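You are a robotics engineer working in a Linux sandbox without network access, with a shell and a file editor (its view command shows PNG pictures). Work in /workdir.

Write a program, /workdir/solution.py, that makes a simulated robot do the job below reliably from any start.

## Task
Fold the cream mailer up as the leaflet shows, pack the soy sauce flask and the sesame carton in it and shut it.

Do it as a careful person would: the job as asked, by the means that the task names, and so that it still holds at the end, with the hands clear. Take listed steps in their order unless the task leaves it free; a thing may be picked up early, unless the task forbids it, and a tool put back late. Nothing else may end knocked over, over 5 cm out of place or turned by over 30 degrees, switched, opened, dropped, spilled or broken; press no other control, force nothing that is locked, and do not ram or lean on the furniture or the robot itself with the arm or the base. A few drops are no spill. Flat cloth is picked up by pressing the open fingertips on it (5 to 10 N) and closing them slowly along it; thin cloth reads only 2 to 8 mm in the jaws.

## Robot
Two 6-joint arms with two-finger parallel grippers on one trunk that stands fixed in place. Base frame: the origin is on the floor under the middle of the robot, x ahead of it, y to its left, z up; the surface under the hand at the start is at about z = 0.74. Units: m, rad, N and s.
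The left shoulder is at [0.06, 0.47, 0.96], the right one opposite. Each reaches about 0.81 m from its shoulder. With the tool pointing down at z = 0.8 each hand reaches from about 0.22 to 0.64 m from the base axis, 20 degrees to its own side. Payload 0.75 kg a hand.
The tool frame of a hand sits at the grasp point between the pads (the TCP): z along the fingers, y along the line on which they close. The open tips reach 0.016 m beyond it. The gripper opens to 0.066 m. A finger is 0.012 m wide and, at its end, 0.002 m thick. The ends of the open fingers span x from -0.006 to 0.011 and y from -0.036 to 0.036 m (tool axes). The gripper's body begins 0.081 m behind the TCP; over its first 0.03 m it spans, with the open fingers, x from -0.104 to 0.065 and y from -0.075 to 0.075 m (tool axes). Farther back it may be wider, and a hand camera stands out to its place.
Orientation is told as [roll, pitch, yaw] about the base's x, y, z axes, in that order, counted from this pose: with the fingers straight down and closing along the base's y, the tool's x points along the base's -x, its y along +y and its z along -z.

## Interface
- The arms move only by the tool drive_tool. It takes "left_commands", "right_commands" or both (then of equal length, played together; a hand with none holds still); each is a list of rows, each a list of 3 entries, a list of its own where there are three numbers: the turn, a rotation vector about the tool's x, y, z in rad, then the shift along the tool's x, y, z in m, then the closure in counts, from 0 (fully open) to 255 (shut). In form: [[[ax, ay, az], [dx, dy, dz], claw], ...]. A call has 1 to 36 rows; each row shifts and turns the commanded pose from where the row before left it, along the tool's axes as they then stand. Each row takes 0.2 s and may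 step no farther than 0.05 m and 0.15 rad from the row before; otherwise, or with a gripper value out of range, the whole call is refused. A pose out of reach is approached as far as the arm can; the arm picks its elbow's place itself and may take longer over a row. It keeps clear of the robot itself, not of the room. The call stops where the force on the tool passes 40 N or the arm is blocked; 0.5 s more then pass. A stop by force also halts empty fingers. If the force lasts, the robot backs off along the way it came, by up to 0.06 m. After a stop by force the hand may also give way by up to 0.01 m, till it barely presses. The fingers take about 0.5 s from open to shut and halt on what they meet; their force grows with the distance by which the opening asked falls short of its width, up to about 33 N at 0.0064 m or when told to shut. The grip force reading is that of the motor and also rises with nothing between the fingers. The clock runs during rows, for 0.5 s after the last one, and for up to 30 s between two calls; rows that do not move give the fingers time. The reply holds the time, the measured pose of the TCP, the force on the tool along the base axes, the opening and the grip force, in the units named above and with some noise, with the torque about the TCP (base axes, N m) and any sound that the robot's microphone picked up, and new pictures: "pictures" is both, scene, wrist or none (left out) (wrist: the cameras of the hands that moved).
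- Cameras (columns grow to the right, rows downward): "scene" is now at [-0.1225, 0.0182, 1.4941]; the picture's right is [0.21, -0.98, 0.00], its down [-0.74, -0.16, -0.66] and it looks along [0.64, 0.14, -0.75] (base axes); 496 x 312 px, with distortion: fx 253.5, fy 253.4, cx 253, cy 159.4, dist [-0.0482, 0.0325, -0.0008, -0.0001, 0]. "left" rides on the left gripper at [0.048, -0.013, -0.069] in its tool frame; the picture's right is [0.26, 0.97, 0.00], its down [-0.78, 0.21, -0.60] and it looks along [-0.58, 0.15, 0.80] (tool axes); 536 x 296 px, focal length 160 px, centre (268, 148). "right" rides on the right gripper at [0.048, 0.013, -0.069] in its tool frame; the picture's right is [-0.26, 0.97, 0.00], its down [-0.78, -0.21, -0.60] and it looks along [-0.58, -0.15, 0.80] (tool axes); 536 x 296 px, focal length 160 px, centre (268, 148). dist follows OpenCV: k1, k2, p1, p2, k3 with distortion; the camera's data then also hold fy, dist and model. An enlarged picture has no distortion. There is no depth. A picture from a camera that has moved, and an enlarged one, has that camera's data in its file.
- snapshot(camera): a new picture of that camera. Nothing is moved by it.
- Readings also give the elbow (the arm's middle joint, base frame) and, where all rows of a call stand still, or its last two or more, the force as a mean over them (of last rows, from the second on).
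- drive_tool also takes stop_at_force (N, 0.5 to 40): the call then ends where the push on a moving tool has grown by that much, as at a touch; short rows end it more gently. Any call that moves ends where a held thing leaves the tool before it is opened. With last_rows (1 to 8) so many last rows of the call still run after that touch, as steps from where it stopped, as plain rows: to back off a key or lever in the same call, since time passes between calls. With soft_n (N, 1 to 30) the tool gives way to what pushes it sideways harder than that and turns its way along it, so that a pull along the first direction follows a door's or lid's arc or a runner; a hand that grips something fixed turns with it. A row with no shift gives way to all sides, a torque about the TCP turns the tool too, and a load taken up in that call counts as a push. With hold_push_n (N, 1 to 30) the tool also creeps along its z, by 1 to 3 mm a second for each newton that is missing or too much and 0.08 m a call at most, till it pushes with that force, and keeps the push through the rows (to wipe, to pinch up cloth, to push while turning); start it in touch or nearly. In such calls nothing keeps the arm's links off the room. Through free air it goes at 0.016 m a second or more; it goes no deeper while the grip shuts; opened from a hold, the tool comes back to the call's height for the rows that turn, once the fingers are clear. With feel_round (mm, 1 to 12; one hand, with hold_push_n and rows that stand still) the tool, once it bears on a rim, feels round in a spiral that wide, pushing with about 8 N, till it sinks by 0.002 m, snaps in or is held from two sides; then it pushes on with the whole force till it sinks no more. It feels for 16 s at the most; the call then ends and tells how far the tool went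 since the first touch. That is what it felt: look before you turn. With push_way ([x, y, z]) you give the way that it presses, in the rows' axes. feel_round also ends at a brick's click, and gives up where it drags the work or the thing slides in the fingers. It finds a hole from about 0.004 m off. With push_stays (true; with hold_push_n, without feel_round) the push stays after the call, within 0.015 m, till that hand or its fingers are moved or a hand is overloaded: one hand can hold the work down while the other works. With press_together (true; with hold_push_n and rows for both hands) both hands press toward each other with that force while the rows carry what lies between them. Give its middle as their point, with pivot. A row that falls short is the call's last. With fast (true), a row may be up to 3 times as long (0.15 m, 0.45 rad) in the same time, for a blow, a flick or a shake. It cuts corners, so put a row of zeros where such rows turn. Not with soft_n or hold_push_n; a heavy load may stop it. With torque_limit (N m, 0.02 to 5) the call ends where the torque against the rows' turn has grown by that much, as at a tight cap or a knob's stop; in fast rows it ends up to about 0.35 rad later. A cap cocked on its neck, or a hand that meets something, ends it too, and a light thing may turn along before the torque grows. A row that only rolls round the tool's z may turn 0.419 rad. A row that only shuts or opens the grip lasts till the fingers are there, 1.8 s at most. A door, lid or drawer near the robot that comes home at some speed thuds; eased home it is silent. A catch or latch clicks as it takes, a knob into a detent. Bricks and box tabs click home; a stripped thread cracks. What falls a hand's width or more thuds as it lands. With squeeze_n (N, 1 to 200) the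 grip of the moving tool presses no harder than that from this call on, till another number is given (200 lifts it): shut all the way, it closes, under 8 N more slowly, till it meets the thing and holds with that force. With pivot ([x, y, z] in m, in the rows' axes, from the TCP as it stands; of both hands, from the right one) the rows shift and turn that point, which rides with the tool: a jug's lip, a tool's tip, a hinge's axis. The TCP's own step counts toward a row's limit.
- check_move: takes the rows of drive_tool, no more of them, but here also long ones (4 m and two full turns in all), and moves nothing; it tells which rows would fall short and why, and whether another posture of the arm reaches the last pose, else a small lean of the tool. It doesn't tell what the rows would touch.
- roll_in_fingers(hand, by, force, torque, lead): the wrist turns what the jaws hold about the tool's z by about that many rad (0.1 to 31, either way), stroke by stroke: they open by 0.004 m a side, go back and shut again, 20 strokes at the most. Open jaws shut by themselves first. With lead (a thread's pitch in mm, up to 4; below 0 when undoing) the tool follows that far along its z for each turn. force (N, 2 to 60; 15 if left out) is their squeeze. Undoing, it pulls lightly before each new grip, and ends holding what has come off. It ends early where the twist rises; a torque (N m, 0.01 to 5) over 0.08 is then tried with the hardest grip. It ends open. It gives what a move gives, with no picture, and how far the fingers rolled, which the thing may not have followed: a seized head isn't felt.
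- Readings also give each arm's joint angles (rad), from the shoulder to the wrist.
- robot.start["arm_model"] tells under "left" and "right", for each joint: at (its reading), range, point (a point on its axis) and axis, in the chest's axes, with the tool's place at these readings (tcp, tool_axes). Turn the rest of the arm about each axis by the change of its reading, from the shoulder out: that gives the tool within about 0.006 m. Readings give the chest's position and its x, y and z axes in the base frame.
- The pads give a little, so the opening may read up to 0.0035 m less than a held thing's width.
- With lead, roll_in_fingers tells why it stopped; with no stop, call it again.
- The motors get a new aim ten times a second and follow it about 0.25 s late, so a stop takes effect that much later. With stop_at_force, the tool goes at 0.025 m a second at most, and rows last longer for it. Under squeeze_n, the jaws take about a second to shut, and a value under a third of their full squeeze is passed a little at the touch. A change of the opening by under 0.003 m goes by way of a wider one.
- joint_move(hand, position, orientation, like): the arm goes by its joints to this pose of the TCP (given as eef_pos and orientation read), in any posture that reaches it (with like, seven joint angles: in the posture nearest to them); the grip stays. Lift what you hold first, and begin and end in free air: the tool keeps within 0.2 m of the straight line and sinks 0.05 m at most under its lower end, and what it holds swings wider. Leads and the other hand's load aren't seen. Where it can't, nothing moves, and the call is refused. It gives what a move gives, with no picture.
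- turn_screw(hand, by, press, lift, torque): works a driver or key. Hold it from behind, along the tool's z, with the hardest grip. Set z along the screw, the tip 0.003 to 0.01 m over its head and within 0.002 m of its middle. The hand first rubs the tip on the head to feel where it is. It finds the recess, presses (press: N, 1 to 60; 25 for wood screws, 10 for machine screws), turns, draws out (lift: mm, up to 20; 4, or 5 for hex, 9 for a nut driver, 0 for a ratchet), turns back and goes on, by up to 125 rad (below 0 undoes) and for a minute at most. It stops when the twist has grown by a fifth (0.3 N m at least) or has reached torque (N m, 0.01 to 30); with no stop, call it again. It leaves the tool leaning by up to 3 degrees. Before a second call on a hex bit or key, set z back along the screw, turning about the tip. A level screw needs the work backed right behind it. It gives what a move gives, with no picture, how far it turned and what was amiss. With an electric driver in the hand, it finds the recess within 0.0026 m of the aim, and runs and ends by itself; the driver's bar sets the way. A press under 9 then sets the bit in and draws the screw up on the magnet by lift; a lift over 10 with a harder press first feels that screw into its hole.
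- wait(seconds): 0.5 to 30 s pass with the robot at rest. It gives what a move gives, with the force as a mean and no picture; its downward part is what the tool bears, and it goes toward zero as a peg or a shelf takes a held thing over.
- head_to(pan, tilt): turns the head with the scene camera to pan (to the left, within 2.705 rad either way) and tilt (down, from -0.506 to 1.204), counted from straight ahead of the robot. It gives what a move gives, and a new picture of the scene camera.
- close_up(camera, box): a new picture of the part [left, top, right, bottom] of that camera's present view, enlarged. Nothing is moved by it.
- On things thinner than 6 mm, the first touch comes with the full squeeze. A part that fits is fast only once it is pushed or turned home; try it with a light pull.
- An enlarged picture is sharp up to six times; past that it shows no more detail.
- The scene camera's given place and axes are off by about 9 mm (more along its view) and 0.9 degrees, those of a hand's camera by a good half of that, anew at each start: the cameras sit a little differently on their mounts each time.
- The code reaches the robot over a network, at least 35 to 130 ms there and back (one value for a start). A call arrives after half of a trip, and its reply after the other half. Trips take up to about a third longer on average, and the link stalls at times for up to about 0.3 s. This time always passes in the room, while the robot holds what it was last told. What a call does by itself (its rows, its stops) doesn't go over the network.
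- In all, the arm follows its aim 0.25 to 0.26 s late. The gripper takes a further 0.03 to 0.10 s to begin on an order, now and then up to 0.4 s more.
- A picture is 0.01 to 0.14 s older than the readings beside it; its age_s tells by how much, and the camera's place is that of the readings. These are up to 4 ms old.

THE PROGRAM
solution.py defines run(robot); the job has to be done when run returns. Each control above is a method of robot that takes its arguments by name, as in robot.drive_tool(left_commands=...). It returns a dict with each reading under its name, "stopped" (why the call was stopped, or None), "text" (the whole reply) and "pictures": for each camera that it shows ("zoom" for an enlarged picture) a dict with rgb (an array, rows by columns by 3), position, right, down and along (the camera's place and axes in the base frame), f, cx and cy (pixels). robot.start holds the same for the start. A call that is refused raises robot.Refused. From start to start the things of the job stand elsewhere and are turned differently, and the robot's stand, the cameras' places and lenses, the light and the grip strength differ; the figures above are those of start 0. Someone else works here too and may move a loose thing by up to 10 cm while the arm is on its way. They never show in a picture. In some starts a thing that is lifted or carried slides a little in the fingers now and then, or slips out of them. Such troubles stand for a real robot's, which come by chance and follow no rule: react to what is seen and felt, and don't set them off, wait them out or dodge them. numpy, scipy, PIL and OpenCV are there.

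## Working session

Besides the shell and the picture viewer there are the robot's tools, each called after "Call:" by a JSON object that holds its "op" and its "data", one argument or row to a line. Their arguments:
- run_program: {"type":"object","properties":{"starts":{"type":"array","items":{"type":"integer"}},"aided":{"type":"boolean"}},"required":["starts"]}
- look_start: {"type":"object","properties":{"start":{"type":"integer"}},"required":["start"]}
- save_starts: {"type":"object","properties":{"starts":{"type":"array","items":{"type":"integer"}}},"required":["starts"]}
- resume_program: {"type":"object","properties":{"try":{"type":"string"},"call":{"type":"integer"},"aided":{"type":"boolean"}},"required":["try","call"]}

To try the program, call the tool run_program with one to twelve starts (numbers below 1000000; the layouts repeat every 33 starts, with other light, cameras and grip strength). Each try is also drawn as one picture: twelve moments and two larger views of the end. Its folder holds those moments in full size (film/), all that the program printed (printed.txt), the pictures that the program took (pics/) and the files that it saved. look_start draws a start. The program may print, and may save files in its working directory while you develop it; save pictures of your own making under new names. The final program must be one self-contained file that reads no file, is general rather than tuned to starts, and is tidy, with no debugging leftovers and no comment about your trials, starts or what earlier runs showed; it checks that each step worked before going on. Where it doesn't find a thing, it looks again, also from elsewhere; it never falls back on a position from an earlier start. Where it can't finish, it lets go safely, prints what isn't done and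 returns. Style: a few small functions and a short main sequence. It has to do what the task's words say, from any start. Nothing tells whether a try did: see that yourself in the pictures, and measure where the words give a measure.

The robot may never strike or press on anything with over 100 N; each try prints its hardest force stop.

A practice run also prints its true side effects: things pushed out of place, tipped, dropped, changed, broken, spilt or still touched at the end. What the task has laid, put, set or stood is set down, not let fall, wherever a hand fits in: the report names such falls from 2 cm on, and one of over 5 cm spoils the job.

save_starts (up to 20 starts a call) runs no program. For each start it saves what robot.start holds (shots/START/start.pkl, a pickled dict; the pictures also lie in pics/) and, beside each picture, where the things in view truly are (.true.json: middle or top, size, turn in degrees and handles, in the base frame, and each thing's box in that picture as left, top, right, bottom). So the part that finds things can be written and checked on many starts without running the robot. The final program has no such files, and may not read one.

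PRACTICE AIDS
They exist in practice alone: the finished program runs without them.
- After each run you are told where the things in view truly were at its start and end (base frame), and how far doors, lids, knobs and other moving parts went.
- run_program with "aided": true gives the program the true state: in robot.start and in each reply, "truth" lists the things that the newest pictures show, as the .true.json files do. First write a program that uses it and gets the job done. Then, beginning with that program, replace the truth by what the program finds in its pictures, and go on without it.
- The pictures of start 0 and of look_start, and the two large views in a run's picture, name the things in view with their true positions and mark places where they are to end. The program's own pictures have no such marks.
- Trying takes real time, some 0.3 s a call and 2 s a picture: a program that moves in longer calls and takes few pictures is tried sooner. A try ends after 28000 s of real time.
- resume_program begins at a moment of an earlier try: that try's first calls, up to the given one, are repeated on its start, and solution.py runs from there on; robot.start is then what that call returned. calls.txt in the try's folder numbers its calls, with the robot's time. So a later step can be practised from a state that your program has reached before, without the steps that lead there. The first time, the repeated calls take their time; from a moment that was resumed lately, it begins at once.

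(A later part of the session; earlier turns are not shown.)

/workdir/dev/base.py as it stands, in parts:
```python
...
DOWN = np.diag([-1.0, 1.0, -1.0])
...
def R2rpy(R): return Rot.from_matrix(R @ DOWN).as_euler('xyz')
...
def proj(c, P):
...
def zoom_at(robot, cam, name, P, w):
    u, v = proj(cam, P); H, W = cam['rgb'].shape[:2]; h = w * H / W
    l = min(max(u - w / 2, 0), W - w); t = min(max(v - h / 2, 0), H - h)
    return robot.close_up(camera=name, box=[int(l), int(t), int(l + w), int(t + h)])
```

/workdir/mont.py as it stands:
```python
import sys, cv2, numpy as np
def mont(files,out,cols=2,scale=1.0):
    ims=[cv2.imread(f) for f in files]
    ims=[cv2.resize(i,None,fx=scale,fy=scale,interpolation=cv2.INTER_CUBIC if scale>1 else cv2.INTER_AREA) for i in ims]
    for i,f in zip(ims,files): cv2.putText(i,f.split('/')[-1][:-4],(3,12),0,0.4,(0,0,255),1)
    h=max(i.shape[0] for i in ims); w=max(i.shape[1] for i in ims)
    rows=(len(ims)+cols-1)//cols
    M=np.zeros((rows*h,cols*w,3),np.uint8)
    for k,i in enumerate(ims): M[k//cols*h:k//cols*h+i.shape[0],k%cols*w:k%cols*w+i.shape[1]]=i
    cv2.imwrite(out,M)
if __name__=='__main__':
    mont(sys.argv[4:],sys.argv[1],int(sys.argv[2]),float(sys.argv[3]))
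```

View /tmp/a.png

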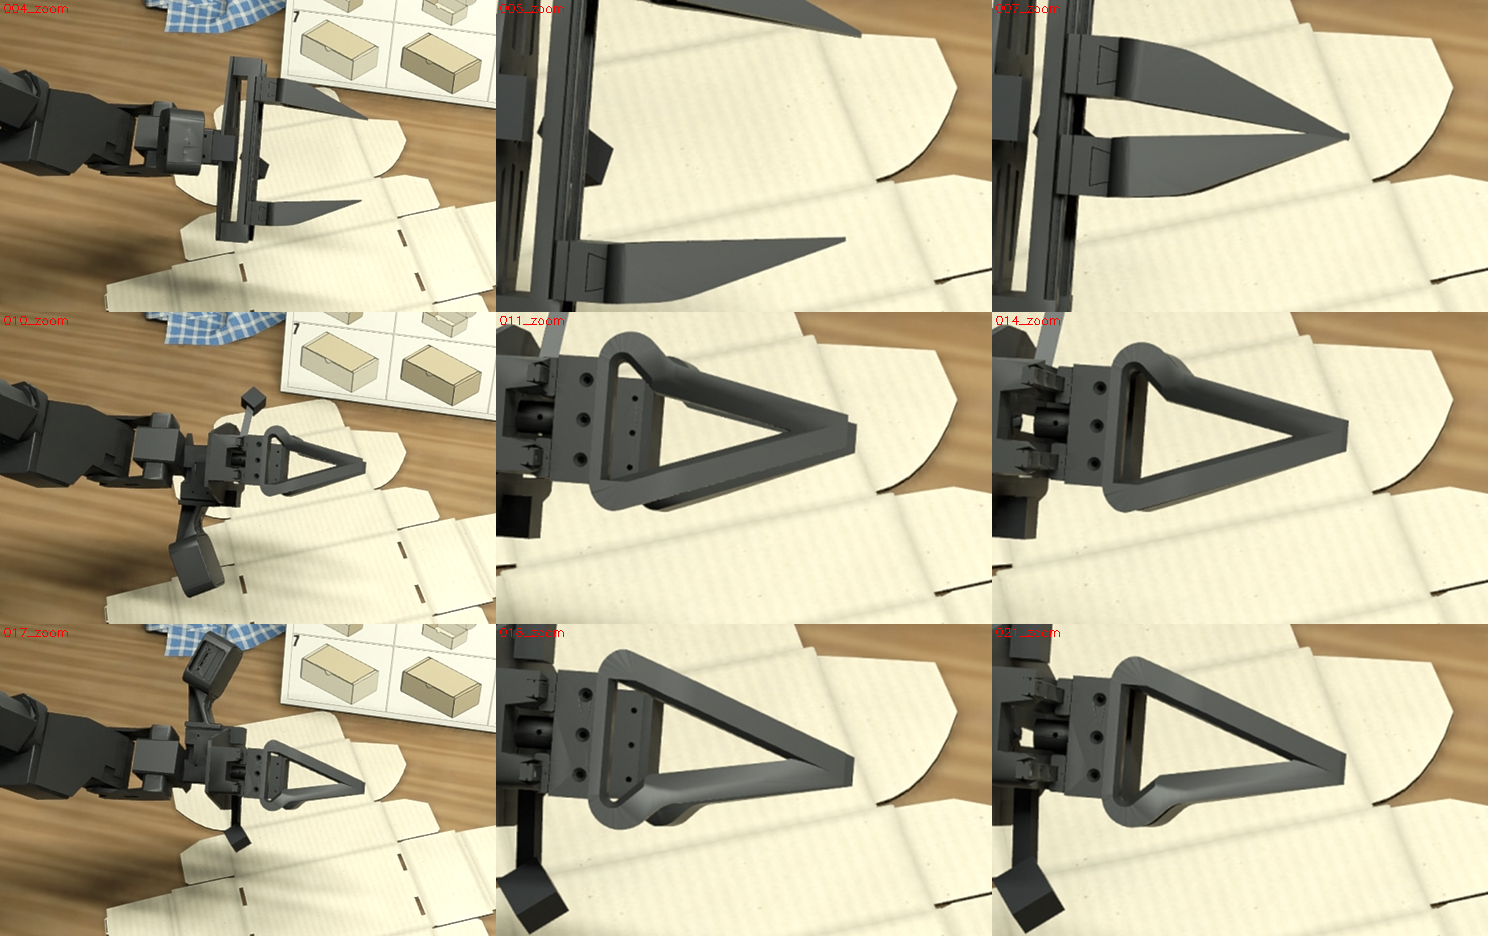

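View /tmp/b.png

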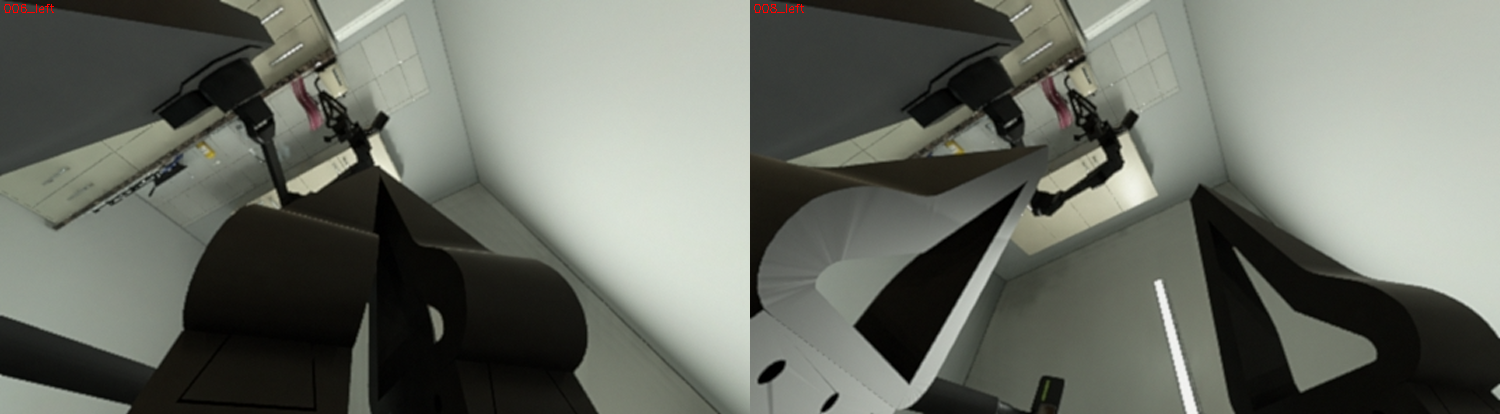

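```bash
cd /workdir; python3 - <<'EOF'
import pickle, json, numpy as np
from collections import defaultdict
np.set_printoptions(precision=4,suppress=True)
D=defaultdict(list)
for s in range(20):
    T={}
    for c in ['scene','left','right']:
        for t in json.load(open(f'shots/{s}/pics/000_{c}.true.json'))['things']: T[t['name']]=t
    m=T['cream mailer']; c=np.array(m['centre'][:2])
    # heading from far pivots
    a=np.radians(m['yaw']+90)
    n='cream mailer left inner wall'
    for n,sg in (('cream mailer left inner wall',1),('cream mailer right inner wall',-1)):
        if n in T:
            d=(np.array(T[n]['centre'][:2])-c)*sg; a=np.arctan2(d[1],d[0])-np.pi/2
    R=np.array([[np.cos(a),np.sin(a)],[-np.sin(a),np.cos(a)]])
    for n,t in T.items():
        if n.startswith('cream mailer '):
            for k in ('centre','pivot','top'):
                if k in t: D[n,k].append(R@(np.array(t[k][:2])-c))
            if 'handles' in t: D[n,'h'].append(R@(np.array(t['handles'][0][:2])-c))
            if 'shut_open' in t: D[n,'so'].append(t['shut_open'])
    print(s,[n for n in T if not n.startswith('cream mailer')])
for k in sorted(D): print(k,len(D[k]),np.mean(D[k],0),np.std(D[k],0))
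EOF
cat > dev/e2.py <<'EOF'
def run(robot):
    np.set_printoptions(precision=4, suppress=True)
    cam=robot.start['pictures']['scene']
    robot.joint_move(hand='right',position=[0.25,-0.42,1.0],orientation=[0,0,0])
    robot.joint_move(hand='left',position=[0.25,0.55,1.0],orientation=[0,0,0])
    m=[t for t in robot.start['truth'] if t['name']=='cream mailer'][0]
    c=np.array(m['centre']); a=np.radians(m['yaw']+90)
    X=np.array([np.cos(a),np.sin(a),0]); Y=np.array([-np.sin(a),np.cos(a),0])
    for x in (-0.06,0.08,0.22):
        for y in (-0.14,0,0.14):
            zoom_at(robot,cam,'scene',c+x*X+y*Y,83)
    for h in ('left',):
      for x,y,z,yaw in [(0,0,0.15,0),(0.18,0,0.15,0),(0,0.17,0.12,0),(0,0,0.03,0),(0,0.24,0.03,0)]:
        r=robot.joint_move(hand=h,position=list(c+x*X+y*Y+[0,0,z]),orientation=[0,0,a+yaw])
        robot.snapshot(camera=h)
EOF
cat dev/base.py dev/e2.py > solution.py
```

```text
0 ['soy sauce flask', 'sesame carton', 'yellow board']
1 ['soy sauce flask', 'sesame carton', 'yellow board']
2 ['soy sauce flask', 'sesame carton', 'yellow board']
3 ['soy sauce flask', 'sesame carton']
4 ['soy sauce flask', 'sesame carton', 'yellow board']
5 ['soy sauce flask', 'sesame carton', 'yellow board']
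6 ['soy sauce flask', 'sesame carton', 'yellow board']
7 ['soy sauce flask', 'sesame carton']
8 ['soy sauce flask', 'sesame carton', 'yellow board']
9 ['soy sauce flask', 'sesame carton', 'yellow board']
10 ['soy sauce flask', 'sesame carton']
11 ['soy sauce flask', 'sesame carton', 'yellow board']
12 ['soy sauce flask', 'sesame carton', 'yellow board']
13 ['soy sauce flask', 'sesame carton', 'yellow board']
14 ['soy sauce flask', 'sesame carton']
15 ['soy sauce flask', 'sesame carton']
16 ['soy sauce flask', 'sesame carton']
17 ['soy sauce flask', 'sesame carton', 'yellow board']
18 ['soy sauce flask', 'sesame carton', 'yellow board']
19 ['soy sauce flask', 'sesame carton', 'yellow board']
('cream mailer back wall', 'centre') 20 [ 0.0925 -0.    ] [0.0003 0.0005]
('cream mailer back wall', 'pivot') 20 [0.059 0.   ] [0.0004 0.0004]
('cream mailer back wall', 'so') 20 [90.  0.] [0. 0.]
('cream mailer front wall', 'centre') 20 [-0.0921  0.0001] [0.0004 0.0005]
('cream mailer front wall', 'pivot') 20 [-0.059 -0.   ] [0.0003 0.0004]
('cream mailer front wall', 'so') 20 [90.  0.] [0. 0.]
('cream mailer inside', 'top') 20 [0.004 0.   ] [0.0004 0.0003]
('cream mailer left back ear', 'centre') 19 [0.0911 0.1212] [0.0006 0.0004]
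('cream mailer left back ear', 'h') 19 [0.0872 0.1418] [0.0005 0.0003]
('cream mailer left back ear', 'pivot') 19 [0.0932 0.0948] [0.0006 0.0004]
('cream mailer left back ear', 'so') 19 [90.  0.] [0. 0.]
('cream mailer left front ear', 'centre') 16 [-0.0912  0.1213] [0.0003 0.0004]
('cream mailer left front ear', 'h') 16 [-0.0873  0.1419] [0.0006 0.0005]
('cream mailer left front ear', 'pivot') 16 [-0.0933  0.095 ] [0.0005 0.0005]
('cream mailer left front ear', 'so') 16 [90.  0.] [0. 0.]
('cream mailer left inner wall', 'centre') 6 [0.0001 0.2051] [0.0002 0.0003]
('cream mailer left inner wall', 'h') 6 [0.0003 0.2304] [0.0004 0.0005]
('cream mailer left inner wall', 'pivot') 6 [0.0001 0.1723] [0.0002 0.0005]
('cream mailer left inner wall', 'so') 6 [90.  0.] [0. 0.]
('cream mailer left lid wing', 'centre') 5 [0.1839 0.1117] [0.0005 0.0008]
('cream mailer left lid wing', 'h') 5 [0.1958 0.1369] [0.0004 0.0004]
('cream mailer left lid wing', 'pivot') 5 [0.1819 0.0869] [0.0005 0.0006]
('cream mailer left lid wing', 'so') 5 [90.  0.] [0. 0.]
('cream mailer left outer wall', 'centre') 20 [0.    0.132] [0.0006 0.0004]
('cream mailer left outer wall', 'pivot') 20 [0.0001 0.0982] [0.0005 0.0003]
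('cream mailer left outer wall', 'so') 20 [90.  0.] [0. 0.]
('cream mailer left wall top', 'centre') 15 [0.     0.1688] [0.0006 0.0003]
('cream mailer left wall top', 'pivot') 15 [0.0001 0.1653] [0.0005 0.0003]
('cream mailer left wall top', 'so') 15 [90.  0.] [0. 0.]
('cream mailer lid', 'centre') 10 [ 0.1834 -0.0002] [0.0004 0.0007]
('cream mailer lid', 'pivot') 10 [ 0.1259 -0.0002] [0.0004 0.0005]
('cream mailer lid', 'so') 10 [90.  0.] [0. 0.]
('cream mailer right back ear', 'centre') 19 [ 0.0911 -0.1214] [0.0003 0.0005]
('cream mailer right back ear', 'h') 19 [ 0.0871 -0.1421] [0.0003 0.0005]
('cream mailer right back ear', 'pivot') 19 [ 0.0932 -0.0949] [0.0004 0.0004]
('cream mailer right back ear', 'so') 19 [90.  0.] [0. 0.]
('cream mailer right front ear', 'centre') 17 [-0.0912 -0.1212] [0.0003 0.0005]
('cream mailer right front ear', 'h') 17 [-0.0872 -0.1418] [0.0005 0.0004]
('cream mailer right front ear', 'pivot') 17 [-0.0934 -0.0948] [0.0005 0.0005]
('cream mailer right front ear', 'so') 17 [90.  0.] [0. 0.]
('cream mailer right inner wall', 'centre') 13 [-0.    -0.205] [0.     0.0005]
('cream mailer right inner wall', 'h') 13 [ 0.     -0.2302] [0.0004 0.0004]
('cream mailer right inner wall', 'pivot') 13 [-0.0002 -0.1721] [0.0004 0.0003]
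('cream mailer right inner wall', 'so') 13 [90.  0.] [0. 0.]
('cream mailer right lid wing', 'centre') 7 [ 0.1837 -0.1121] [0.0002 0.0006]
('cream mailer right lid wing', 'h') 7 [ 0.1954 -0.1371] [0.0004 0.0004]
('cream mailer right lid wing', 'pivot') 7 [ 0.1818 -0.0869] [0.0004 0.0007]
('cream mailer right lid wing', 'so') 7 [90.  0.] [0. 0.]
('cream mailer right outer wall', 'centre') 19 [-0.0002 -0.132 ] [0.0004 0.0004]
('cream mailer right outer wall', 'pivot') 19 [-0.0001 -0.0983] [0.0003 0.0004]
('cream mailer right outer wall', 'so') 19 [90.  0.] [0. 0.]
('cream mailer right wall top', 'centre') 17 [-0.     -0.1688] [0.0004 0.0003]
('cream mailer right wall top', 'pivot') 17 [-0.0001 -0.1652] [0.0005 0.0004]
('cream mailer right wall top', 'so') 17 [90.  0.] [0. 0.]
('cream mailer tuck flap', 'centre') 3 [ 0.2708 -0.0005] [0.0001 0.001 ]
('cream mailer tuck flap', 'h') 3 [ 0.2928 -0.0003] [0.0004 0.0008]
('cream mailer tuck flap', 'pivot') 3 [ 0.2406 -0.    ] [0.0005 0.0007]
('cream mailer tuck flap', 'so') 3 [90.  0.] [0. 0.]
```

Call:
{"op": "run_program", "data": {
  "starts": [1],
  "aided": true
}}

```text
start 1: the program ran to its end; ended at 15 s after 21 calls; force stops 0; side effects: none; picture: runs/004_start1/film.png
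truly, at the start (base frame, m): cream mailer middle [0.362, 0.128, 0.741], turned -91.0 degrees; soy sauce flask middle [0.405, -0.341, 0.759], turned 124.0 degrees; cream mailer inside top [0.366, 0.128, 0.743], turned -91.0 degrees; sesame carton middle [0.357, -0.268, 0.758], turned 117.0 degrees; cream mailer front wall middle [0.269, 0.129, 0.741], turned to 0.0 degrees (shut 90.0, open 0.0); cream mailer right outer wall middle [0.36, -0.004, 0.741], turned to -0.0 degrees (shut 90.0, open 0.0); cream mailer back wall middle [0.454, 0.127, 0.741], turned to -0.0 degrees (shut 90.0, open 0.0); cream mailer right front ear middle [0.269, 0.008, 0.741], turned to -0.0 degrees (shut 90.0, open 0.0); cream mailer right wall top middle [0.36, -0.041, 0.741], turned to 0.0 degrees (shut 90.0, open 0.0); cream mailer right back ear middle [0.452, 0.006, 0.741], turned to 0.0 degrees (shut 90.0, open 0.0); cream mailer left outer wall middle [0.363, 0.26, 0.741], turned to -0.0 degrees (shut 90.0, open 0.0); cream mailer left front ear middle [0.272, 0.25, 0.741], turned to -0.0 degrees (shut 90.0, open 0.0); yellow board middle [0.384, -0.304, 0.744], turned 121.0 degrees; cream mailer left back ear middle [0.454, 0.249, 0.741], turned to 0.0 degrees (shut 90.0, open 0.0); cream mailer right inner wall middle [0.36, -0.077, 0.741], turned to 0.0 degrees (shut 90.0, open 0.0); cream mailer left wall top middle [0.363, 0.297, 0.741], turned to 0.0 degrees (shut 90.0, open 0.0)
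truly, at the end (base frame, m): cream mailer middle [0.375, 0.193, 0.742], turned -97.0 degrees; soy sauce flask middle [0.405, -0.341, 0.759], turned 124.0 degrees; cream mailer inside top [0.379, 0.192, 0.743], turned -97.0 degrees; sesame carton middle [0.357, -0.268, 0.758], turned 117.0 degrees; cream mailer left wall top middle [0.394, 0.36, 0.742], turned to 0.0 degrees (shut 90.0, open 0.0); cream mailer left inner wall middle [0.399, 0.396, 0.742], turned to 0.0 degrees (shut 90.0, open 0.0); cream mailer left outer wall middle [0.39, 0.324, 0.742], turned to 0.0 degrees (shut 90.0, open 0.0); cream mailer left front ear middle [0.298, 0.324, 0.742], turned to 0.3 degrees (shut 90.0, open 0.0); cream mailer left back ear middle [0.479, 0.303, 0.742], turned to 0.2 degrees (shut 90.0, open 0.0); cream mailer front wall middle [0.283, 0.203, 0.742], turned to 0.2 degrees (shut 90.0, open 0.0); cream mailer back wall middle [0.467, 0.182, 0.742], turned to -0.0 degrees (shut 90.0, open 0.0); cream mailer left lid wing middle [0.57, 0.283, 0.742], turned to 0.0 degrees (shut 90.0, open 0.0); cream mailer lid middle [0.557, 0.171, 0.742], turned to 0.1 degrees (shut 90.0, open 0.0); cream mailer right front ear middle [0.27, 0.083, 0.742], turned to 0.3 degrees (shut 90.0, open 0.0); cream mailer right outer wall middle [0.359, 0.062, 0.742], turned to 0.1 degrees (shut 90.0, open 0.0); yellow board middle [0.384, -0.304, 0.744], turned 121.0 degrees
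truly, parts that move: cream mailer front wall turns from 90 (shut) to 0 (open) degrees: 0 at the start, 0 to 0.2 on the way, 0.2 at the end; cream mailer right outer wall turns from 90 (shut) to 0 (open) degrees: -0 at the start, -0 to 0.1 on the way, 0.1 at the end; cream mailer back wall turns from 90 (shut) to 0 (open) degrees: -0 at the start, -0 to -0 on the way, -0 at the end; cream mailer right front ear turns from 90 (shut) to 0 (open) degrees: -0 at the start, -0 to 0.3 on the way, 0.3 at the end; cream mailer right wall top turns from 90 (shut) to 0 (open) degrees: 0 at the start, 0 to 0 on the way, 0 at the end; cream mailer right back ear turns from 90 (shut) to 0 (open) degrees: 0 at the start, 0 to 0 on the way, 0 at the end; cream mailer left outer wall turns from 90 (shut) to 0 (open) degrees: -0 at the start, -0 to -0 on the way, 0 at the end; cream mailer left front ear turns from 90 (shut) to 0 (open) degrees: -0 at the start, -0 to 0.3 on the way, 0.3 at the end
```

```bash
cd /workdir; P=runs/004_start1/pics; ls $P | grep png | head -30 | tr '\n' ' '; python3 mont.py /tmp/b.png 3 1 $(ls $P/*left.png)
cat > dev/tools.py <<'EOF'
import json, cv2, numpy as np, glob
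def load(path):
    c=json.load(open(path[:-4]+'.json'))
    for k in ('position','right','down','along'): c[k]=np.array(c[k])
    c['rgb']=cv2.imread(path)[:,:,::-1].copy(); return c
EOF
python3 - <<'EOF'
import sys; sys.path.insert(0,'dev')
from base import *; from tools import *
c=np.array([0.362,0.128,0.743]); a=np.radians(-1)
X=np.array([np.cos(a),np.sin(a),0]); Y=np.array([-np.sin(a),np.cos(a),0])
s=0.0004
xs=np.arange(0.34,-0.16,-s); ys=np.arange(0.28,-0.28,-s)
G=c+xs[:,None,None]*X+ys[None,:,None]*Y
acc=np.zeros(G.shape); w=np.zeros(G.shape[:2])
for f in sorted(glob.glob('runs/004_start1/pics/*zoom.png')):
    cam=load(f); uv=proj(cam,G).astype(np.float32)
    im=cv2.remap(cam['rgb'],uv[...,0],uv[...,1],cv2.INTER_CUBIC)
    m=np.clip(np.minimum(np.minimum(uv[...,0],495-uv[...,0]),np.minimum(uv[...,1],311-uv[...,1])),0,20)
    acc+=im*m[...,None]; w+=m
im=(acc/np.maximum(w,1e-6)[...,None]).astype(np.uint8)
cv2.imwrite('/tmp/a.png',im[:,:,::-1])
EOF
```

```text
000_left.png 000_right.png 000_scene.png 003_zoom.png 004_zoom.png 005_zoom.png 006_zoom.png 007_zoom.png 008_zoom.png 009_zoom.png 010_zoom.png 011_zoom.png 014_left.png 016_left.png 019_left.png 021_left.png 023_left.png 
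```

View /tmp/a.png

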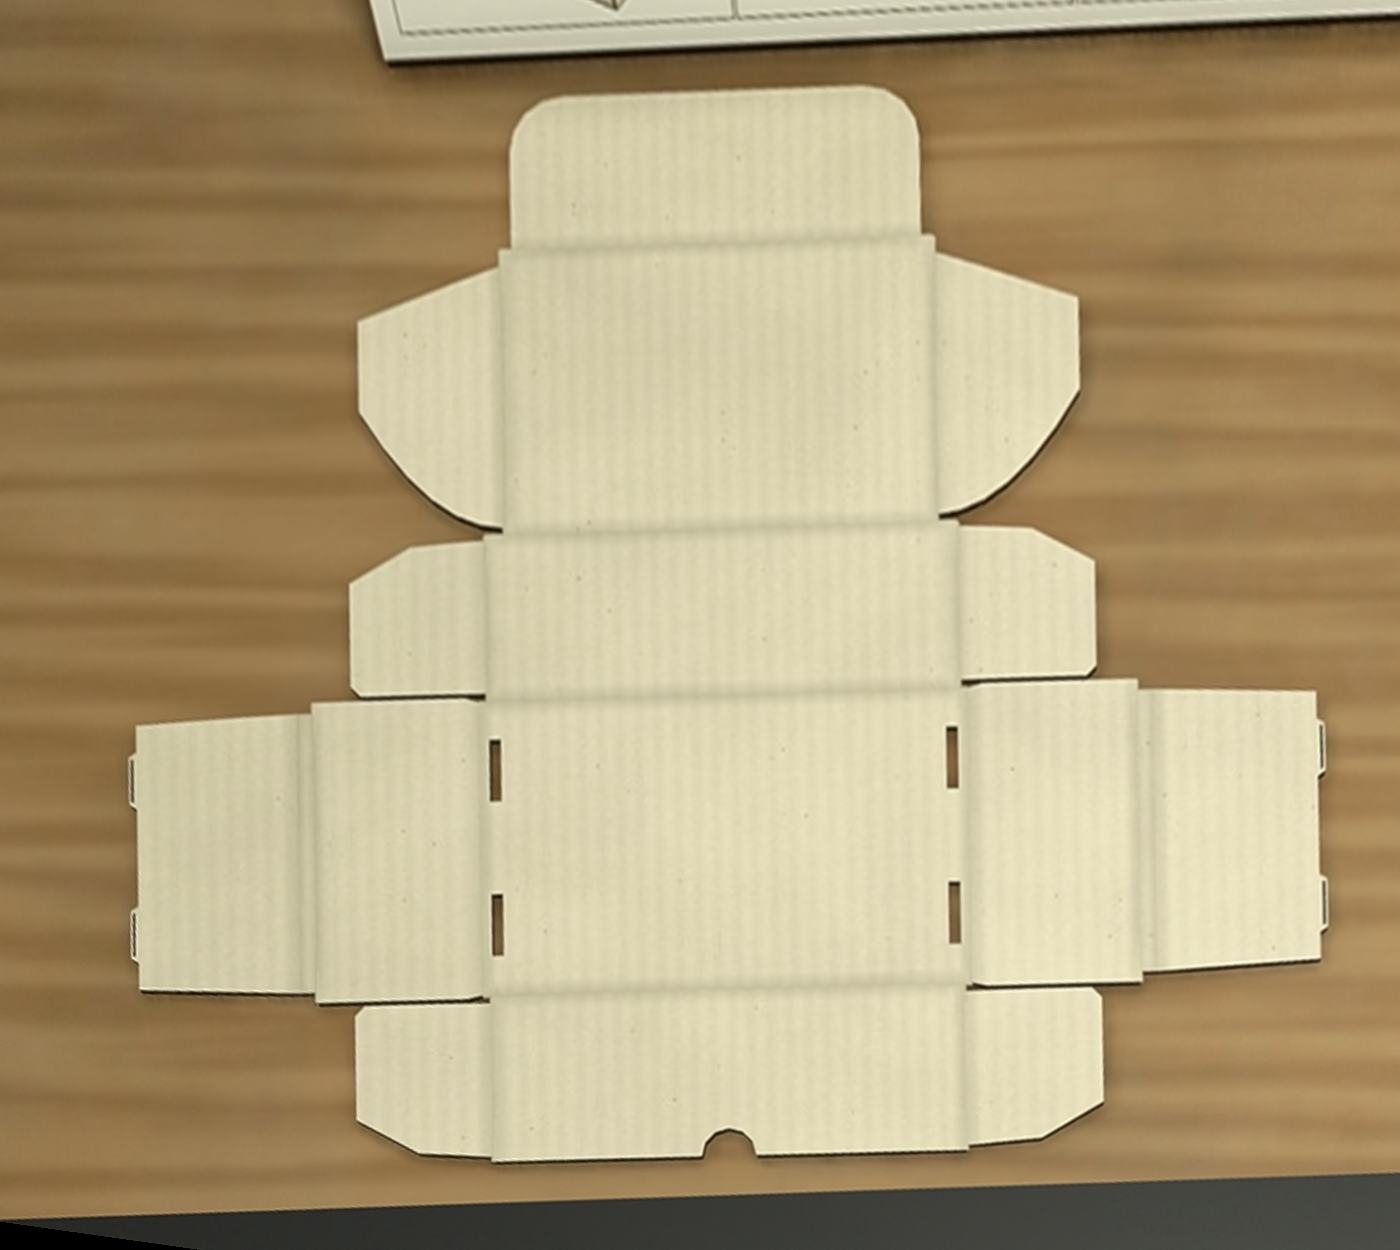

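View /tmp/b.png

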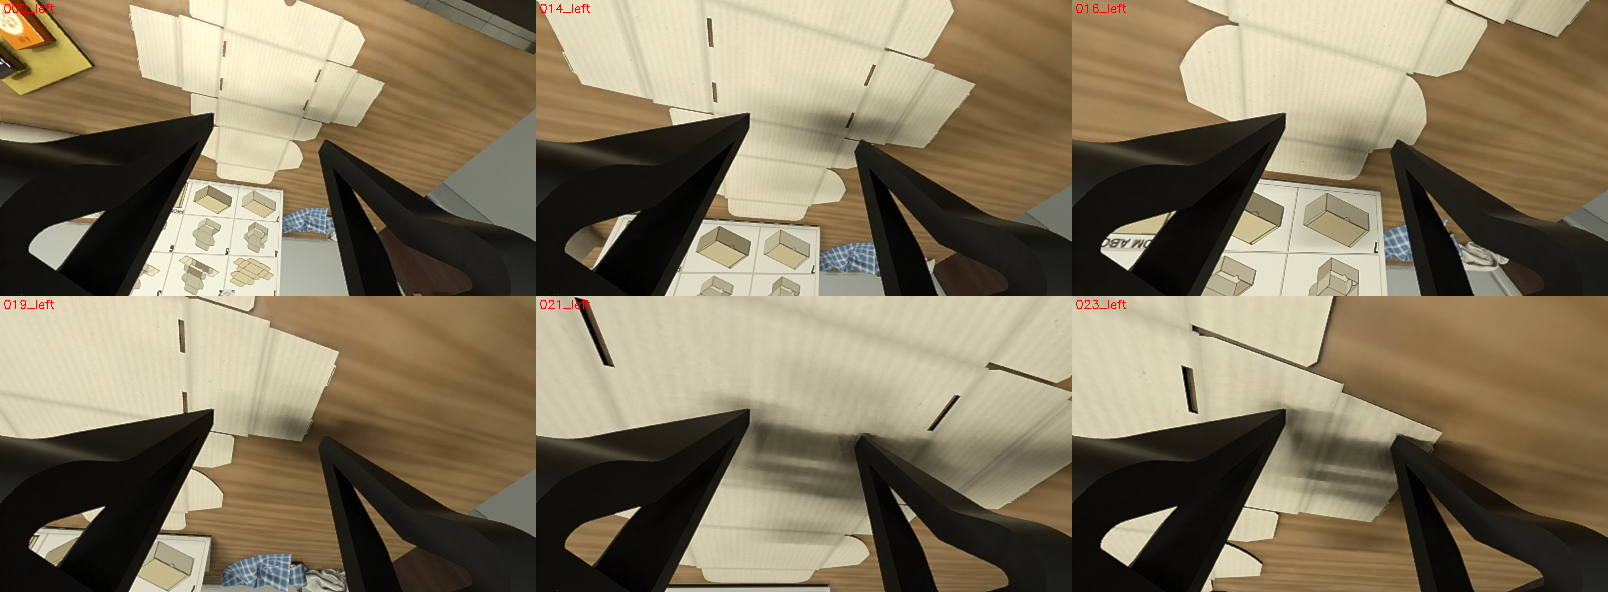

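```bash
cd /workdir; python3 - <<'EOF'
import numpy as np
np.set_printoptions(precision=4,suppress=True,linewidth=150)
# homography from symmetric landmark pairs with known pivots
import cv2
src=np.array([[492,1160],[968,1150],[499,250],[934,236],[312,703],[1137,680],[316,1001],[1142,981],[485,536],[958,521]],float)
dst=np.array([[-.1255,.0950],[-.1255,-.0950],[.2406,.0869],[.2406,-.0869],[.0595,.1653],[.0595,-.1653],[-.0595,.1653],[-.0595,-.1653],[.1259,.095],[.1259,-.095]])
H,_=cv2.findHomography(src,dst)
f=lambda p: cv2.perspectiveTransform(np.array(p,float)[None],H)[0]
print(f(src)-dst)
im=cv2.imread('/tmp/a.png')
s=0.0002
A=np.array([[0,-1/s,0.25/s],[-1/s,0,0.31/s],[0,0,1]])
W=cv2.warpPerspective(im,A@H,(2500,2250),flags=cv2.INTER_CUBIC)
W=((W[:,:1250].astype(int)+W[:,::-1][:,:1250])//2).astype(np.uint8)
m=(W[...,0]>125).astype(np.uint8)
cs,_=cv2.findContours(m,cv2.RETR_LIST,cv2.CHAIN_APPROX_NONE)
for c in cs:
    if cv2.contourArea(c)>1000:
        a=cv2.approxPolyDP(c,2.5,True)[:,0]
        print(np.round(np.c_[0.31-a[:,1]*s,0.25-a[:,0]*s],4).tolist())
EOF
```

```text
[[ 0.0002  0.0001]
 [-0.     -0.0001]
 [ 0.      0.0005]
 [-0.0002 -0.0003]
 [ 0.0006  0.    ]
 [ 0.0007  0.0001]
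 [-0.0004 -0.0001]
 [-0.0004  0.0001]
 [-0.0005 -0.0004]
 [-0.0001 -0.    ]]
[[-0.0182, 0.0932], [-0.0182, 0.0896], [-0.0188, 0.089], [-0.0422, 0.089], [-0.0432, 0.0896], [-0.0434, 0.0934], [-0.0424, 0.0942], [-0.0192, 0.0942]]
[[0.044, 0.0898], [0.043, 0.089], [0.0198, 0.089], [0.0188, 0.0898], [0.0186, 0.0934], [0.0194, 0.0942], [0.0428, 0.0942], [0.0438, 0.0934]]
[[0.3018, 0.0602], [0.2994, 0.07], [0.295, 0.0762], [0.2886, 0.0804], [0.2806, 0.0822], [0.2418, 0.0822], [0.241, 0.083], [0.2412, 0.0858], [0.2404, 0.0874], [0.2344, 0.0876], [0.2146, 0.1432], [0.2132, 0.1446], [0.1776, 0.1446], [0.1674, 0.138], [0.151, 0.1256], [0.141, 0.1154], [0.134, 0.105], [0.1306, 0.0966], [0.1292, 0.0876], [0.1268, 0.0872], [0.1262, 0.0878], [0.1262, 0.0944], [0.1236, 0.096], [0.122, 0.1248], [0.1086, 0.1488], [0.1072, 0.1496], [0.0666, 0.1494], [0.0626, 0.1446], [0.0626, 0.0958], [0.0618, 0.095], [0.0596, 0.0952], [0.0588, 0.0986], [0.0606, 0.1058], [0.0606, 0.1644], [0.0596, 0.1656], [0.0574, 0.1654], [0.056, 0.1662], [0.0556, 0.1936], [0.0534, 0.2356], [0.0526, 0.2362], [0.0438, 0.2362], [0.0402, 0.2394], [0.0392, 0.239], [0.0396, 0.2372], [0.024, 0.2374], [0.023, 0.2386], [0.022, 0.2386], [0.02, 0.2362], [-0.018, 0.2362], [-0.0222, 0.2396], [-0.0238, 0.2394], [-0.0224, 0.2384], [-0.0224, 0.2374], [-0.0368, 0.2374], [-0.0404, 0.2384], [-0.042, 0.2362], [-0.053, 0.2362], [-0.0558, 0.1658], [-0.0602, 0.1648], [-0.06, 0.1036], [-0.0586, 0.0986], [-0.0596, 0.0974], [-0.0596, 0.0956], [-0.0604, 0.095], [-0.0624, 0.0956], [-0.062, 0.145], [-0.0662, 0.1494], [-0.1072, 0.1494], [-0.1212, 0.1246], [-0.1232, 0.0958], [-0.1254, 0.0952], [-0.1252, 0.0112], [-0.1202, 0.0098], [-0.116, 0.0058], [-0.1144, 0.0002], [0.3016, 0.0002]]
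```

```bash
cd /workdir; cat > dev/model.py <<'EOF'

# ---------------------------------------------------------------- mailer model
# Mailer frame: origin on the table under the floor's middle, x toward the lid, y to the left, z up.
CARD = 0.003
def mirrored(points): return [(x, -y) for x, y in reversed(points)]
def whole(half): return half + mirrored(half)
EAR = [(0.0622, 0.095), (0.0622, 0.145), (0.0664, 0.1494), (0.1074, 0.1494), (0.1216, 0.1246), (0.1234, 0.095)]
# name: parent, point on the crease, crease axis, outline
PANELS = {
    'floor': (None, (0, 0), (1, 0), whole([(-0.059, 0.0982), (0.059, 0.0982)])),
    'front': ('floor', (-0.059, 0), (0, 1), whole([(-0.1146, 0.002), (-0.1180, 0.008), (-0.1254, 0.011), (-0.1254, 0.095), (-0.059, 0.095)])),
    'back': ('floor', (0.059, 0), (0, -1), whole([(0.059, 0.095), (0.1259, 0.095)])),
    'lid': ('back', (0.1259, 0), (0, -1), whole([(0.1259, 0.087), (0.2406, 0.087)])),
    'flap': ('lid', (0.2406, 0), (0, -1), whole([(0.2406, 0.0822), (0.2806, 0.0822), (0.2886, 0.0802), (0.295, 0.076), (0.2994, 0.0698), (0.3016, 0.0602)])),
}
for side, s in (('left', 1), ('right', -1)):
    for name, (parent, y, outline) in {
        'front ear': ('front', 0.095, [(-x, y) for x, y in reversed(EAR)]),
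        'back ear': ('back', 0.095, EAR),
        'outer': ('floor', 0.0982, [(-0.0595, 0.0982), (-0.0603, 0.1653), (0.0603, 0.1653), (0.0595, 0.0982)]),
        'top': (side + ' outer', 0.1653, [(-0.0559, 0.1653), (-0.0558, 0.1722), (0.0558, 0.1722), (0.0559, 0.1653)]),
        'inner': (side + ' top', 0.1722, [(-0.0558, 0.1722), (-0.0532, 0.2362), (0.0532, 0.2362), (0.0558, 0.1722)]),
        'wing': ('lid', 0.087, [(0.1292, 0.087), (0.1306, 0.0966), (0.134, 0.105), (0.141, 0.1154), (0.151, 0.1256),
                                (0.1674, 0.138), (0.1776, 0.1446), (0.214, 0.1446), (0.2346, 0.087)]),
    }.items():
        PANELS[side + ' ' + name] = (parent, (0, s * y), (s, 0), outline if s > 0 else mirrored(outline))
SLOTS = [[(x + dx, y + dy) for dx, dy in ((-0.0125, -0.0026), (0.0125, -0.0026), (0.0125, 0.0026), (-0.0125, 0.0026))]
         for x in (-0.031, 0.031) for y in (-0.0916, 0.0916)]

def inside(outline, xy):
    contour = np.float32(outline) * 1000
    return np.array([cv2.pointPolygonTest(contour, (float(x * 1000), float(y * 1000)), False) >= 0 for x, y in xy])

def rim_samples(step=0.006):
    """Points on the blank's free edges: panel name, point and outward normal in the flat blank."""
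    out = []
    loops = [(n, p[3], False) for n, p in PANELS.items()] + [('floor', s, True) for s in SLOTS]
    for name, loop, hole in loops:
        loop = np.array(loop)
        for a, b in zip(loop, np.roll(loop, -1, 0)):
            length = np.linalg.norm(b - a)
            if length < 0.004: continue
            normal = np.array([a[1] - b[1], b[0] - a[0]]) / length
            n = max(1, int(length / step))
            for t in (np.arange(n) + 0.5) / n:
                p = a + t * (b - a)
                if hole or not any(inside(q[3], [p + 0.004 * normal])[0] for q in PANELS.values()):
                    out.append((name, p, normal))
    return out
EOF
cat > dev/fit0.py <<'EOF'
from base import *
exec(open('/workdir/dev/model.py').read())
RS=rim_samples()
RP=np.array([[*p,CARD] for n,p,q in RS]); RN=np.array([[*q,0] for n,p,q in RS])
def edges(cam,P,N,reach,dark=45):
    uv=proj(cam,P); n=proj(cam,P+N*0.001)-uv
    t=proj(cam,P+np.cross([0,0,1],N)*0.001)-uv; t/=np.linalg.norm(t,axis=1)[:,None]
    m=np.c_[-t[:,1],t[:,0]]; m*=np.sign((m*n).sum(1))[:,None]
    s=np.arange(-reach-3,reach+3.01,0.5)
    g=uv[:,None]+s[None,:,None]*m[:,None]
    img=cam['rgb'].astype(np.float32); H,W=img.shape[:2]
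    v=cv2.remap(img,g[...,0].astype(np.float32),g[...,1].astype(np.float32),cv2.INTER_LINEAR)
    b=v[...,2]
    d=b[:,:-2]-b[:,2:]
    d=cv2.GaussianBlur(d,(5,1),1.0)
    dd=d[:,5:-5]; k=dd.argmax(1)+5; i=np.arange(len(k))
    a,c,e=d[i,k-1],d[i,k],d[i,k+1]
    off=s[k+1]+0.5*np.clip(0.5*(a-e)/np.minimum(a-2*c+e,-1e-6),-1,1)
    q=uv+off[:,None]*m
    outer=v[i,np.minimum(k+7,len(s)-1)].max(1)
    front=(P-cam['position'])@cam['along']>0.02
    ok=front&(c>12)&(q[:,0]>3)&(q[:,0]<W-4)&(q[:,1]>3)&(q[:,1]<H-4)&(outer>dark)
    return q,m,ok
def moved(cam,x):
    R=Rot.from_rotvec(x[3:]).as_matrix(); c=dict(cam)
    c['position']=cam['position']+x[:3]
    for k in('right','down','along'): c[k]=R@cam[k]
    return c
def fitcam(cam,P,N,reaches=(20,12,8,5,3,2),x0=None):
    x=np.zeros(6) if x0 is None else x0
    for reach in reaches:
        q,m,ok=edges(moved(cam,x),P,N,reach)
        f=lambda x: np.r_[((proj(moved(cam,x),P[ok])-q[ok])*m[ok]).sum(1),x[:3]/0.03*reach/5,x[3:]/0.1*reach/5]
        r=least_squares(f,x,loss='cauchy',f_scale=reach/5,x_scale=0.01); x=r.x
    res=r.fun[:-6]
    return x,int((np.abs(res)<0.7).sum()),int(ok.sum()),float(np.median(np.abs(res)))
def blank(c,a):
    R=Rot.from_euler('z',a).as_matrix()
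    return RP@R.T+[c[0],c[1],0.74],RN@R.T
def truth_pose(T):
    T={t['name']:t for t in T}; m=T['cream mailer']; return np.array(m['centre']),np.radians(m['yaw']+90)
EOF
cat > dev/e3.py <<'EOF'
import pickle
def run(robot):
    np.set_printoptions(precision=4, suppress=True)
    m=[t for t in robot.start['truth'] if t['name']=='cream mailer'][0]
    c=np.array(m['centre']); a=np.radians(m['yaw']+90)
    rng=np.random.default_rng(1)
    log=[]
    for h,o,s in (('left','right',1),('right','left',-1)):
        robot.joint_move(hand=o,position=[0.25,-0.5*s,1.0],orientation=[0,0,0])
        for k in range(12):
            tilt=rng.uniform(-0.1,0.8) if s>0 else rng.uniform(0.5,1.0)
            yaw=rng.choice([0,0,1.0,-1.0,1.57,-1.57])
            R=Rot.from_euler('x',-s*tilt).as_matrix()@Rot.from_euler('y',rng.uniform(-0.4,0.2)).as_matrix()@Rot.from_euler('z',yaw).as_matrix()@DOWN
            p=np.array([c[0]+rng.uniform(-0.06,0.06),c[1]+(rng.uniform(-0.05,0.15) if s>0 else rng.uniform(-0.15,-0.03)),rng.uniform(0.84,0.9)])
            try: r=robot.joint_move(hand=h,position=list(p),orientation=list(R2rpy(R)))
            except robot.Refused as e: print(e); continue
            r=robot.drive_tool(**{h+'_commands':[[[0,0,0],[0,0,0],0]]},pictures='wrist')
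            log.append((h,p,R,r))
    pickle.dump((robot.start['truth'],log),open('log.pkl','wb'))
EOF
cat dev/base.py dev/e3.py > solution.py
```

```text
(no output)
```

Call:
{"op": "run_program", "data": {
  "starts": [1,8],
  "aided": true
}}

```text
start 1: the program ran to its end; ended at 70 s after 50 calls; force stops 0; side effects: none; picture: runs/005_start1/film.png
truly, at the start (base frame, m): cream mailer middle [0.362, 0.128, 0.741], turned -91.0 degrees; soy sauce flask middle [0.405, -0.341, 0.759], turned 124.0 degrees; cream mailer inside top [0.366, 0.128, 0.743], turned -91.0 degrees; sesame carton middle [0.357, -0.268, 0.758], turned 117.0 degrees; cream mailer front wall middle [0.269, 0.129, 0.741], turned to 0.0 degrees (shut 90.0, open 0.0); cream mailer right outer wall middle [0.36, -0.004, 0.741], turned to -0.0 degrees (shut 90.0, open 0.0); cream mailer back wall middle [0.454, 0.127, 0.741], turned to -0.0 degrees (shut 90.0, open 0.0); cream mailer right front ear middle [0.269, 0.008, 0.741], turned to -0.0 degrees (shut 90.0, open 0.0); cream mailer right wall top middle [0.36, -0.041, 0.741], turned to 0.0 degrees (shut 90.0, open 0.0); cream mailer right back ear middle [0.452, 0.006, 0.741], turned to 0.0 degrees (shut 90.0, open 0.0); cream mailer left outer wall middle [0.363, 0.26, 0.741], turned to -0.0 degrees (shut 90.0, open 0.0); cream mailer left front ear middle [0.272, 0.25, 0.741], turned to -0.0 degrees (shut 90.0, open 0.0); yellow board middle [0.384, -0.304, 0.744], turned 121.0 degrees; cream mailer left back ear middle [0.454, 0.249, 0.741], turned to 0.0 degrees (shut 90.0, open 0.0); cream mailer right inner wall middle [0.36, -0.077, 0.741], turned to 0.0 degrees (shut 90.0, open 0.0); cream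 mailer left wall top middle [0.363, 0.297, 0.741], turned to 0.0 degrees (shut 90.0, open 0.0)
truly, at the end (base frame, m): cream mailer middle [0.362, 0.128, 0.741], turned -91.0 degrees; soy sauce flask middle [0.405, -0.341, 0.759], turned 124.0 degrees; cream mailer inside top [0.366, 0.128, 0.743], turned -91.0 degrees; sesame carton middle [0.357, -0.268, 0.758], turned 117.0 degrees; cream mailer right outer wall middle [0.36, -0.004, 0.741], turned to -0.0 degrees (shut 90.0, open 0.0); cream mailer right wall top middle [0.36, -0.041, 0.741], turned to 0.0 degrees (shut 90.0, open 0.0); cream mailer right front ear middle [0.269, 0.008, 0.741], turned to -0.0 degrees (shut 90.0, open 0.0); cream mailer right inner wall middle [0.36, -0.077, 0.741], turned to 0.0 degrees (shut 90.0, open 0.0); cream mailer right back ear middle [0.452, 0.006, 0.741], turned to 0.0 degrees (shut 90.0, open 0.0); cream mailer front wall middle [0.269, 0.129, 0.741], turned to 0.0 degrees (shut 90.0, open 0.0); cream mailer back wall middle [0.454, 0.127, 0.741], turned to -0.0 degrees (shut 90.0, open 0.0); cream mailer right lid wing middle [0.544, 0.015, 0.741], turned to 0.0 degrees (shut 90.0, open 0.0); cream mailer lid middle [0.545, 0.126, 0.741], turned to -0.0 degrees (shut 90.0, open 0.0); cream mailer left front ear middle [0.272, 0.25, 0.741], turned to -0.0 degrees (shut 90.0, open 0.0); cream mailer left outer wall middle [0.363, 0.26, 0.741], turned to -0.0 degrees (shut 90.0, open 0.0); cream mailer left back ear middle [0.454, 0.249, 0.741], turned to 0.0 degrees (shut 90.0, open 0.0)
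truly, parts that move: cream mailer front wall turns from 90 (shut) to 0 (open) degrees: 0 at the start, 0 to 0 on the way, 0 at the end; cream mailer right outer wall turns from 90 (shut) to 0 (open) degrees: -0 at the start, -0 to -0 on the way, -0 at the end; cream mailer back wall turns from 90 (shut) to 0 (open) degrees: -0 at the start, -0 to -0 on the way, -0 at the end; cream mailer right front ear turns from 90 (shut) to 0 (open) degrees: -0 at the start, -0 to -0 on the way, -0 at the end; cream mailer right wall top turns from 90 (shut) to 0 (open) degrees: 0 at the start, 0 to 0 on the way, 0 at the end; cream mailer right back ear turns from 90 (shut) to 0 (open) degrees: 0 at the start, 0 to 0 on the way, 0 at the end; cream mailer left outer wall turns from 90 (shut) to 0 (open) degrees: -0 at the start, -0 to -0 on the way, -0 at the end; cream mailer left front ear turns from 90 (shut) to 0 (open) degrees: -0 at the start, -0 to -0 on the way, -0 at the end

start 8: the program ran to its end; ended at 70 s after 50 calls; force stops 0; side effects: none; picture: runs/005_start8/film.png
truly, at the start (base frame, m): cream mailer middle [0.331, 0.117, 0.741], turned -85.0 degrees; soy sauce flask middle [0.384, -0.302, 0.759], turned -20.0 degrees; cream mailer inside top [0.335, 0.118, 0.743], turned -85.0 degrees; sesame carton middle [0.464, -0.334, 0.758], turned -27.0 degrees; cream mailer right inner wall middle [0.347, -0.087, 0.741], turned to 0.0 degrees (shut 90.0, open 0.0); yellow board middle [0.422, -0.321, 0.744], turned -23.0 degrees; cream mailer right wall top middle [0.344, -0.051, 0.741], turned to 0.0 degrees (shut 90.0, open 0.0); cream mailer right outer wall middle [0.341, -0.014, 0.741], turned to -0.0 degrees (shut 90.0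, open 0.0); cream mailer front wall middle [0.239, 0.11, 0.741], turned to 0.0 degrees (shut 90.0, open 0.0); cream mailer right front ear middle [0.25, -0.011, 0.741], turned to -0.0 degrees (shut 90.0, open 0.0); cream mailer right back ear middle [0.431, 0.004, 0.741], turned to 0.0 degrees (shut 90.0, open 0.0); cream mailer back wall middle [0.423, 0.125, 0.741], turned to -0.0 degrees (shut 90.0, open 0.0); cream mailer left front ear middle [0.23, 0.231, 0.741], turned to -0.0 degrees (shut 90.0, open 0.0); cream mailer right lid wing middle [0.523, 0.02, 0.741], turned to 0.0 degrees (shut 90.0, open 0.0); cream mailer left outer wall middle [0.32, 0.249, 0.741], turned to -0.0 degrees (shut 90.0, open 0.0); cream mailer left back ear middle [0.412, 0.245, 0.741], turned to 0.0 degrees (shut 90.0, open 0.0)
truly, at the end (base frame, m): cream mailer middle [0.331, 0.117, 0.741], turned -85.0 degrees; soy sauce flask middle [0.384, -0.302, 0.759], turned -20.0 degrees; cream mailer inside top [0.335, 0.118, 0.743], turned -85.0 degrees; cream mailer right front ear middle [0.25, -0.011, 0.741], turned to -0.0 degrees (shut 90.0, open 0.0); cream mailer right outer wall middle [0.341, -0.014, 0.741], turned to -0.0 degrees (shut 90.0, open 0.0); cream mailer right wall top middle [0.344, -0.051, 0.741], turned to 0.0 degrees (shut 90.0, open 0.0); cream mailer right inner wall middle [0.347, -0.087, 0.741], turned to 0.0 degrees (shut 90.0, open 0.0); cream mailer front wall middle [0.239, 0.11, 0.741], turned to 0.0 degrees (shut 90.0, open 0.0); cream mailer right back ear middle [0.431, 0.004, 0.741], turned to 0.0 degrees (shut 90.0, open 0.0); cream mailer back wall middle [0.423, 0.125, 0.741], turned to -0.0 degrees (shut 90.0, open 0.0); cream mailer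 right lid wing middle [0.523, 0.02, 0.741], turned to 0.0 degrees (shut 90.0, open 0.0); cream mailer left front ear middle [0.23, 0.231, 0.741], turned to -0.0 degrees (shut 90.0, open 0.0); cream mailer left outer wall middle [0.32, 0.249, 0.741], turned to -0.0 degrees (shut 90.0, open 0.0); cream mailer lid middle [0.514, 0.132, 0.741], turned to -0.0 degrees (shut 90.0, open 0.0); cream mailer left back ear middle [0.412, 0.245, 0.741], turned to 0.0 degrees (shut 90.0, open 0.0); cream mailer left wall top middle [0.318, 0.286, 0.741], turned to 0.0 degrees (shut 90.0, open 0.0)
truly, parts that move: cream mailer right inner wall turns from 90 (shut) to 0 (open) degrees: 0 at the start, 0 to 0 on the way, 0 at the end; cream mailer right wall top turns from 90 (shut) to 0 (open) degrees: 0 at the start, 0 to 0 on the way, 0 at the end; cream mailer right outer wall turns from 90 (shut) to 0 (open) degrees: -0 at the start, -0 to -0 on the way, -0 at the end; cream mailer front wall turns from 90 (shut) to 0 (open) degrees: 0 at the start, 0 to 0 on the way, 0 at the end; cream mailer right front ear turns from 90 (shut) to 0 (open) degrees: -0 at the start, -0 to -0 on the way, -0 at the end; cream mailer right back ear turns from 90 (shut) to 0 (open) degrees: 0 at the start, 0 to 0 on the way, 0 at the end; cream mailer back wall turns from 90 (shut) to 0 (open) degrees: -0 at the start, -0 to -0 on the way, -0 at the end; cream mailer left front ear turns from 90 (shut) to 0 (open) degrees: -0 at the start, -0 to -0 on the way, -0 at the end
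```

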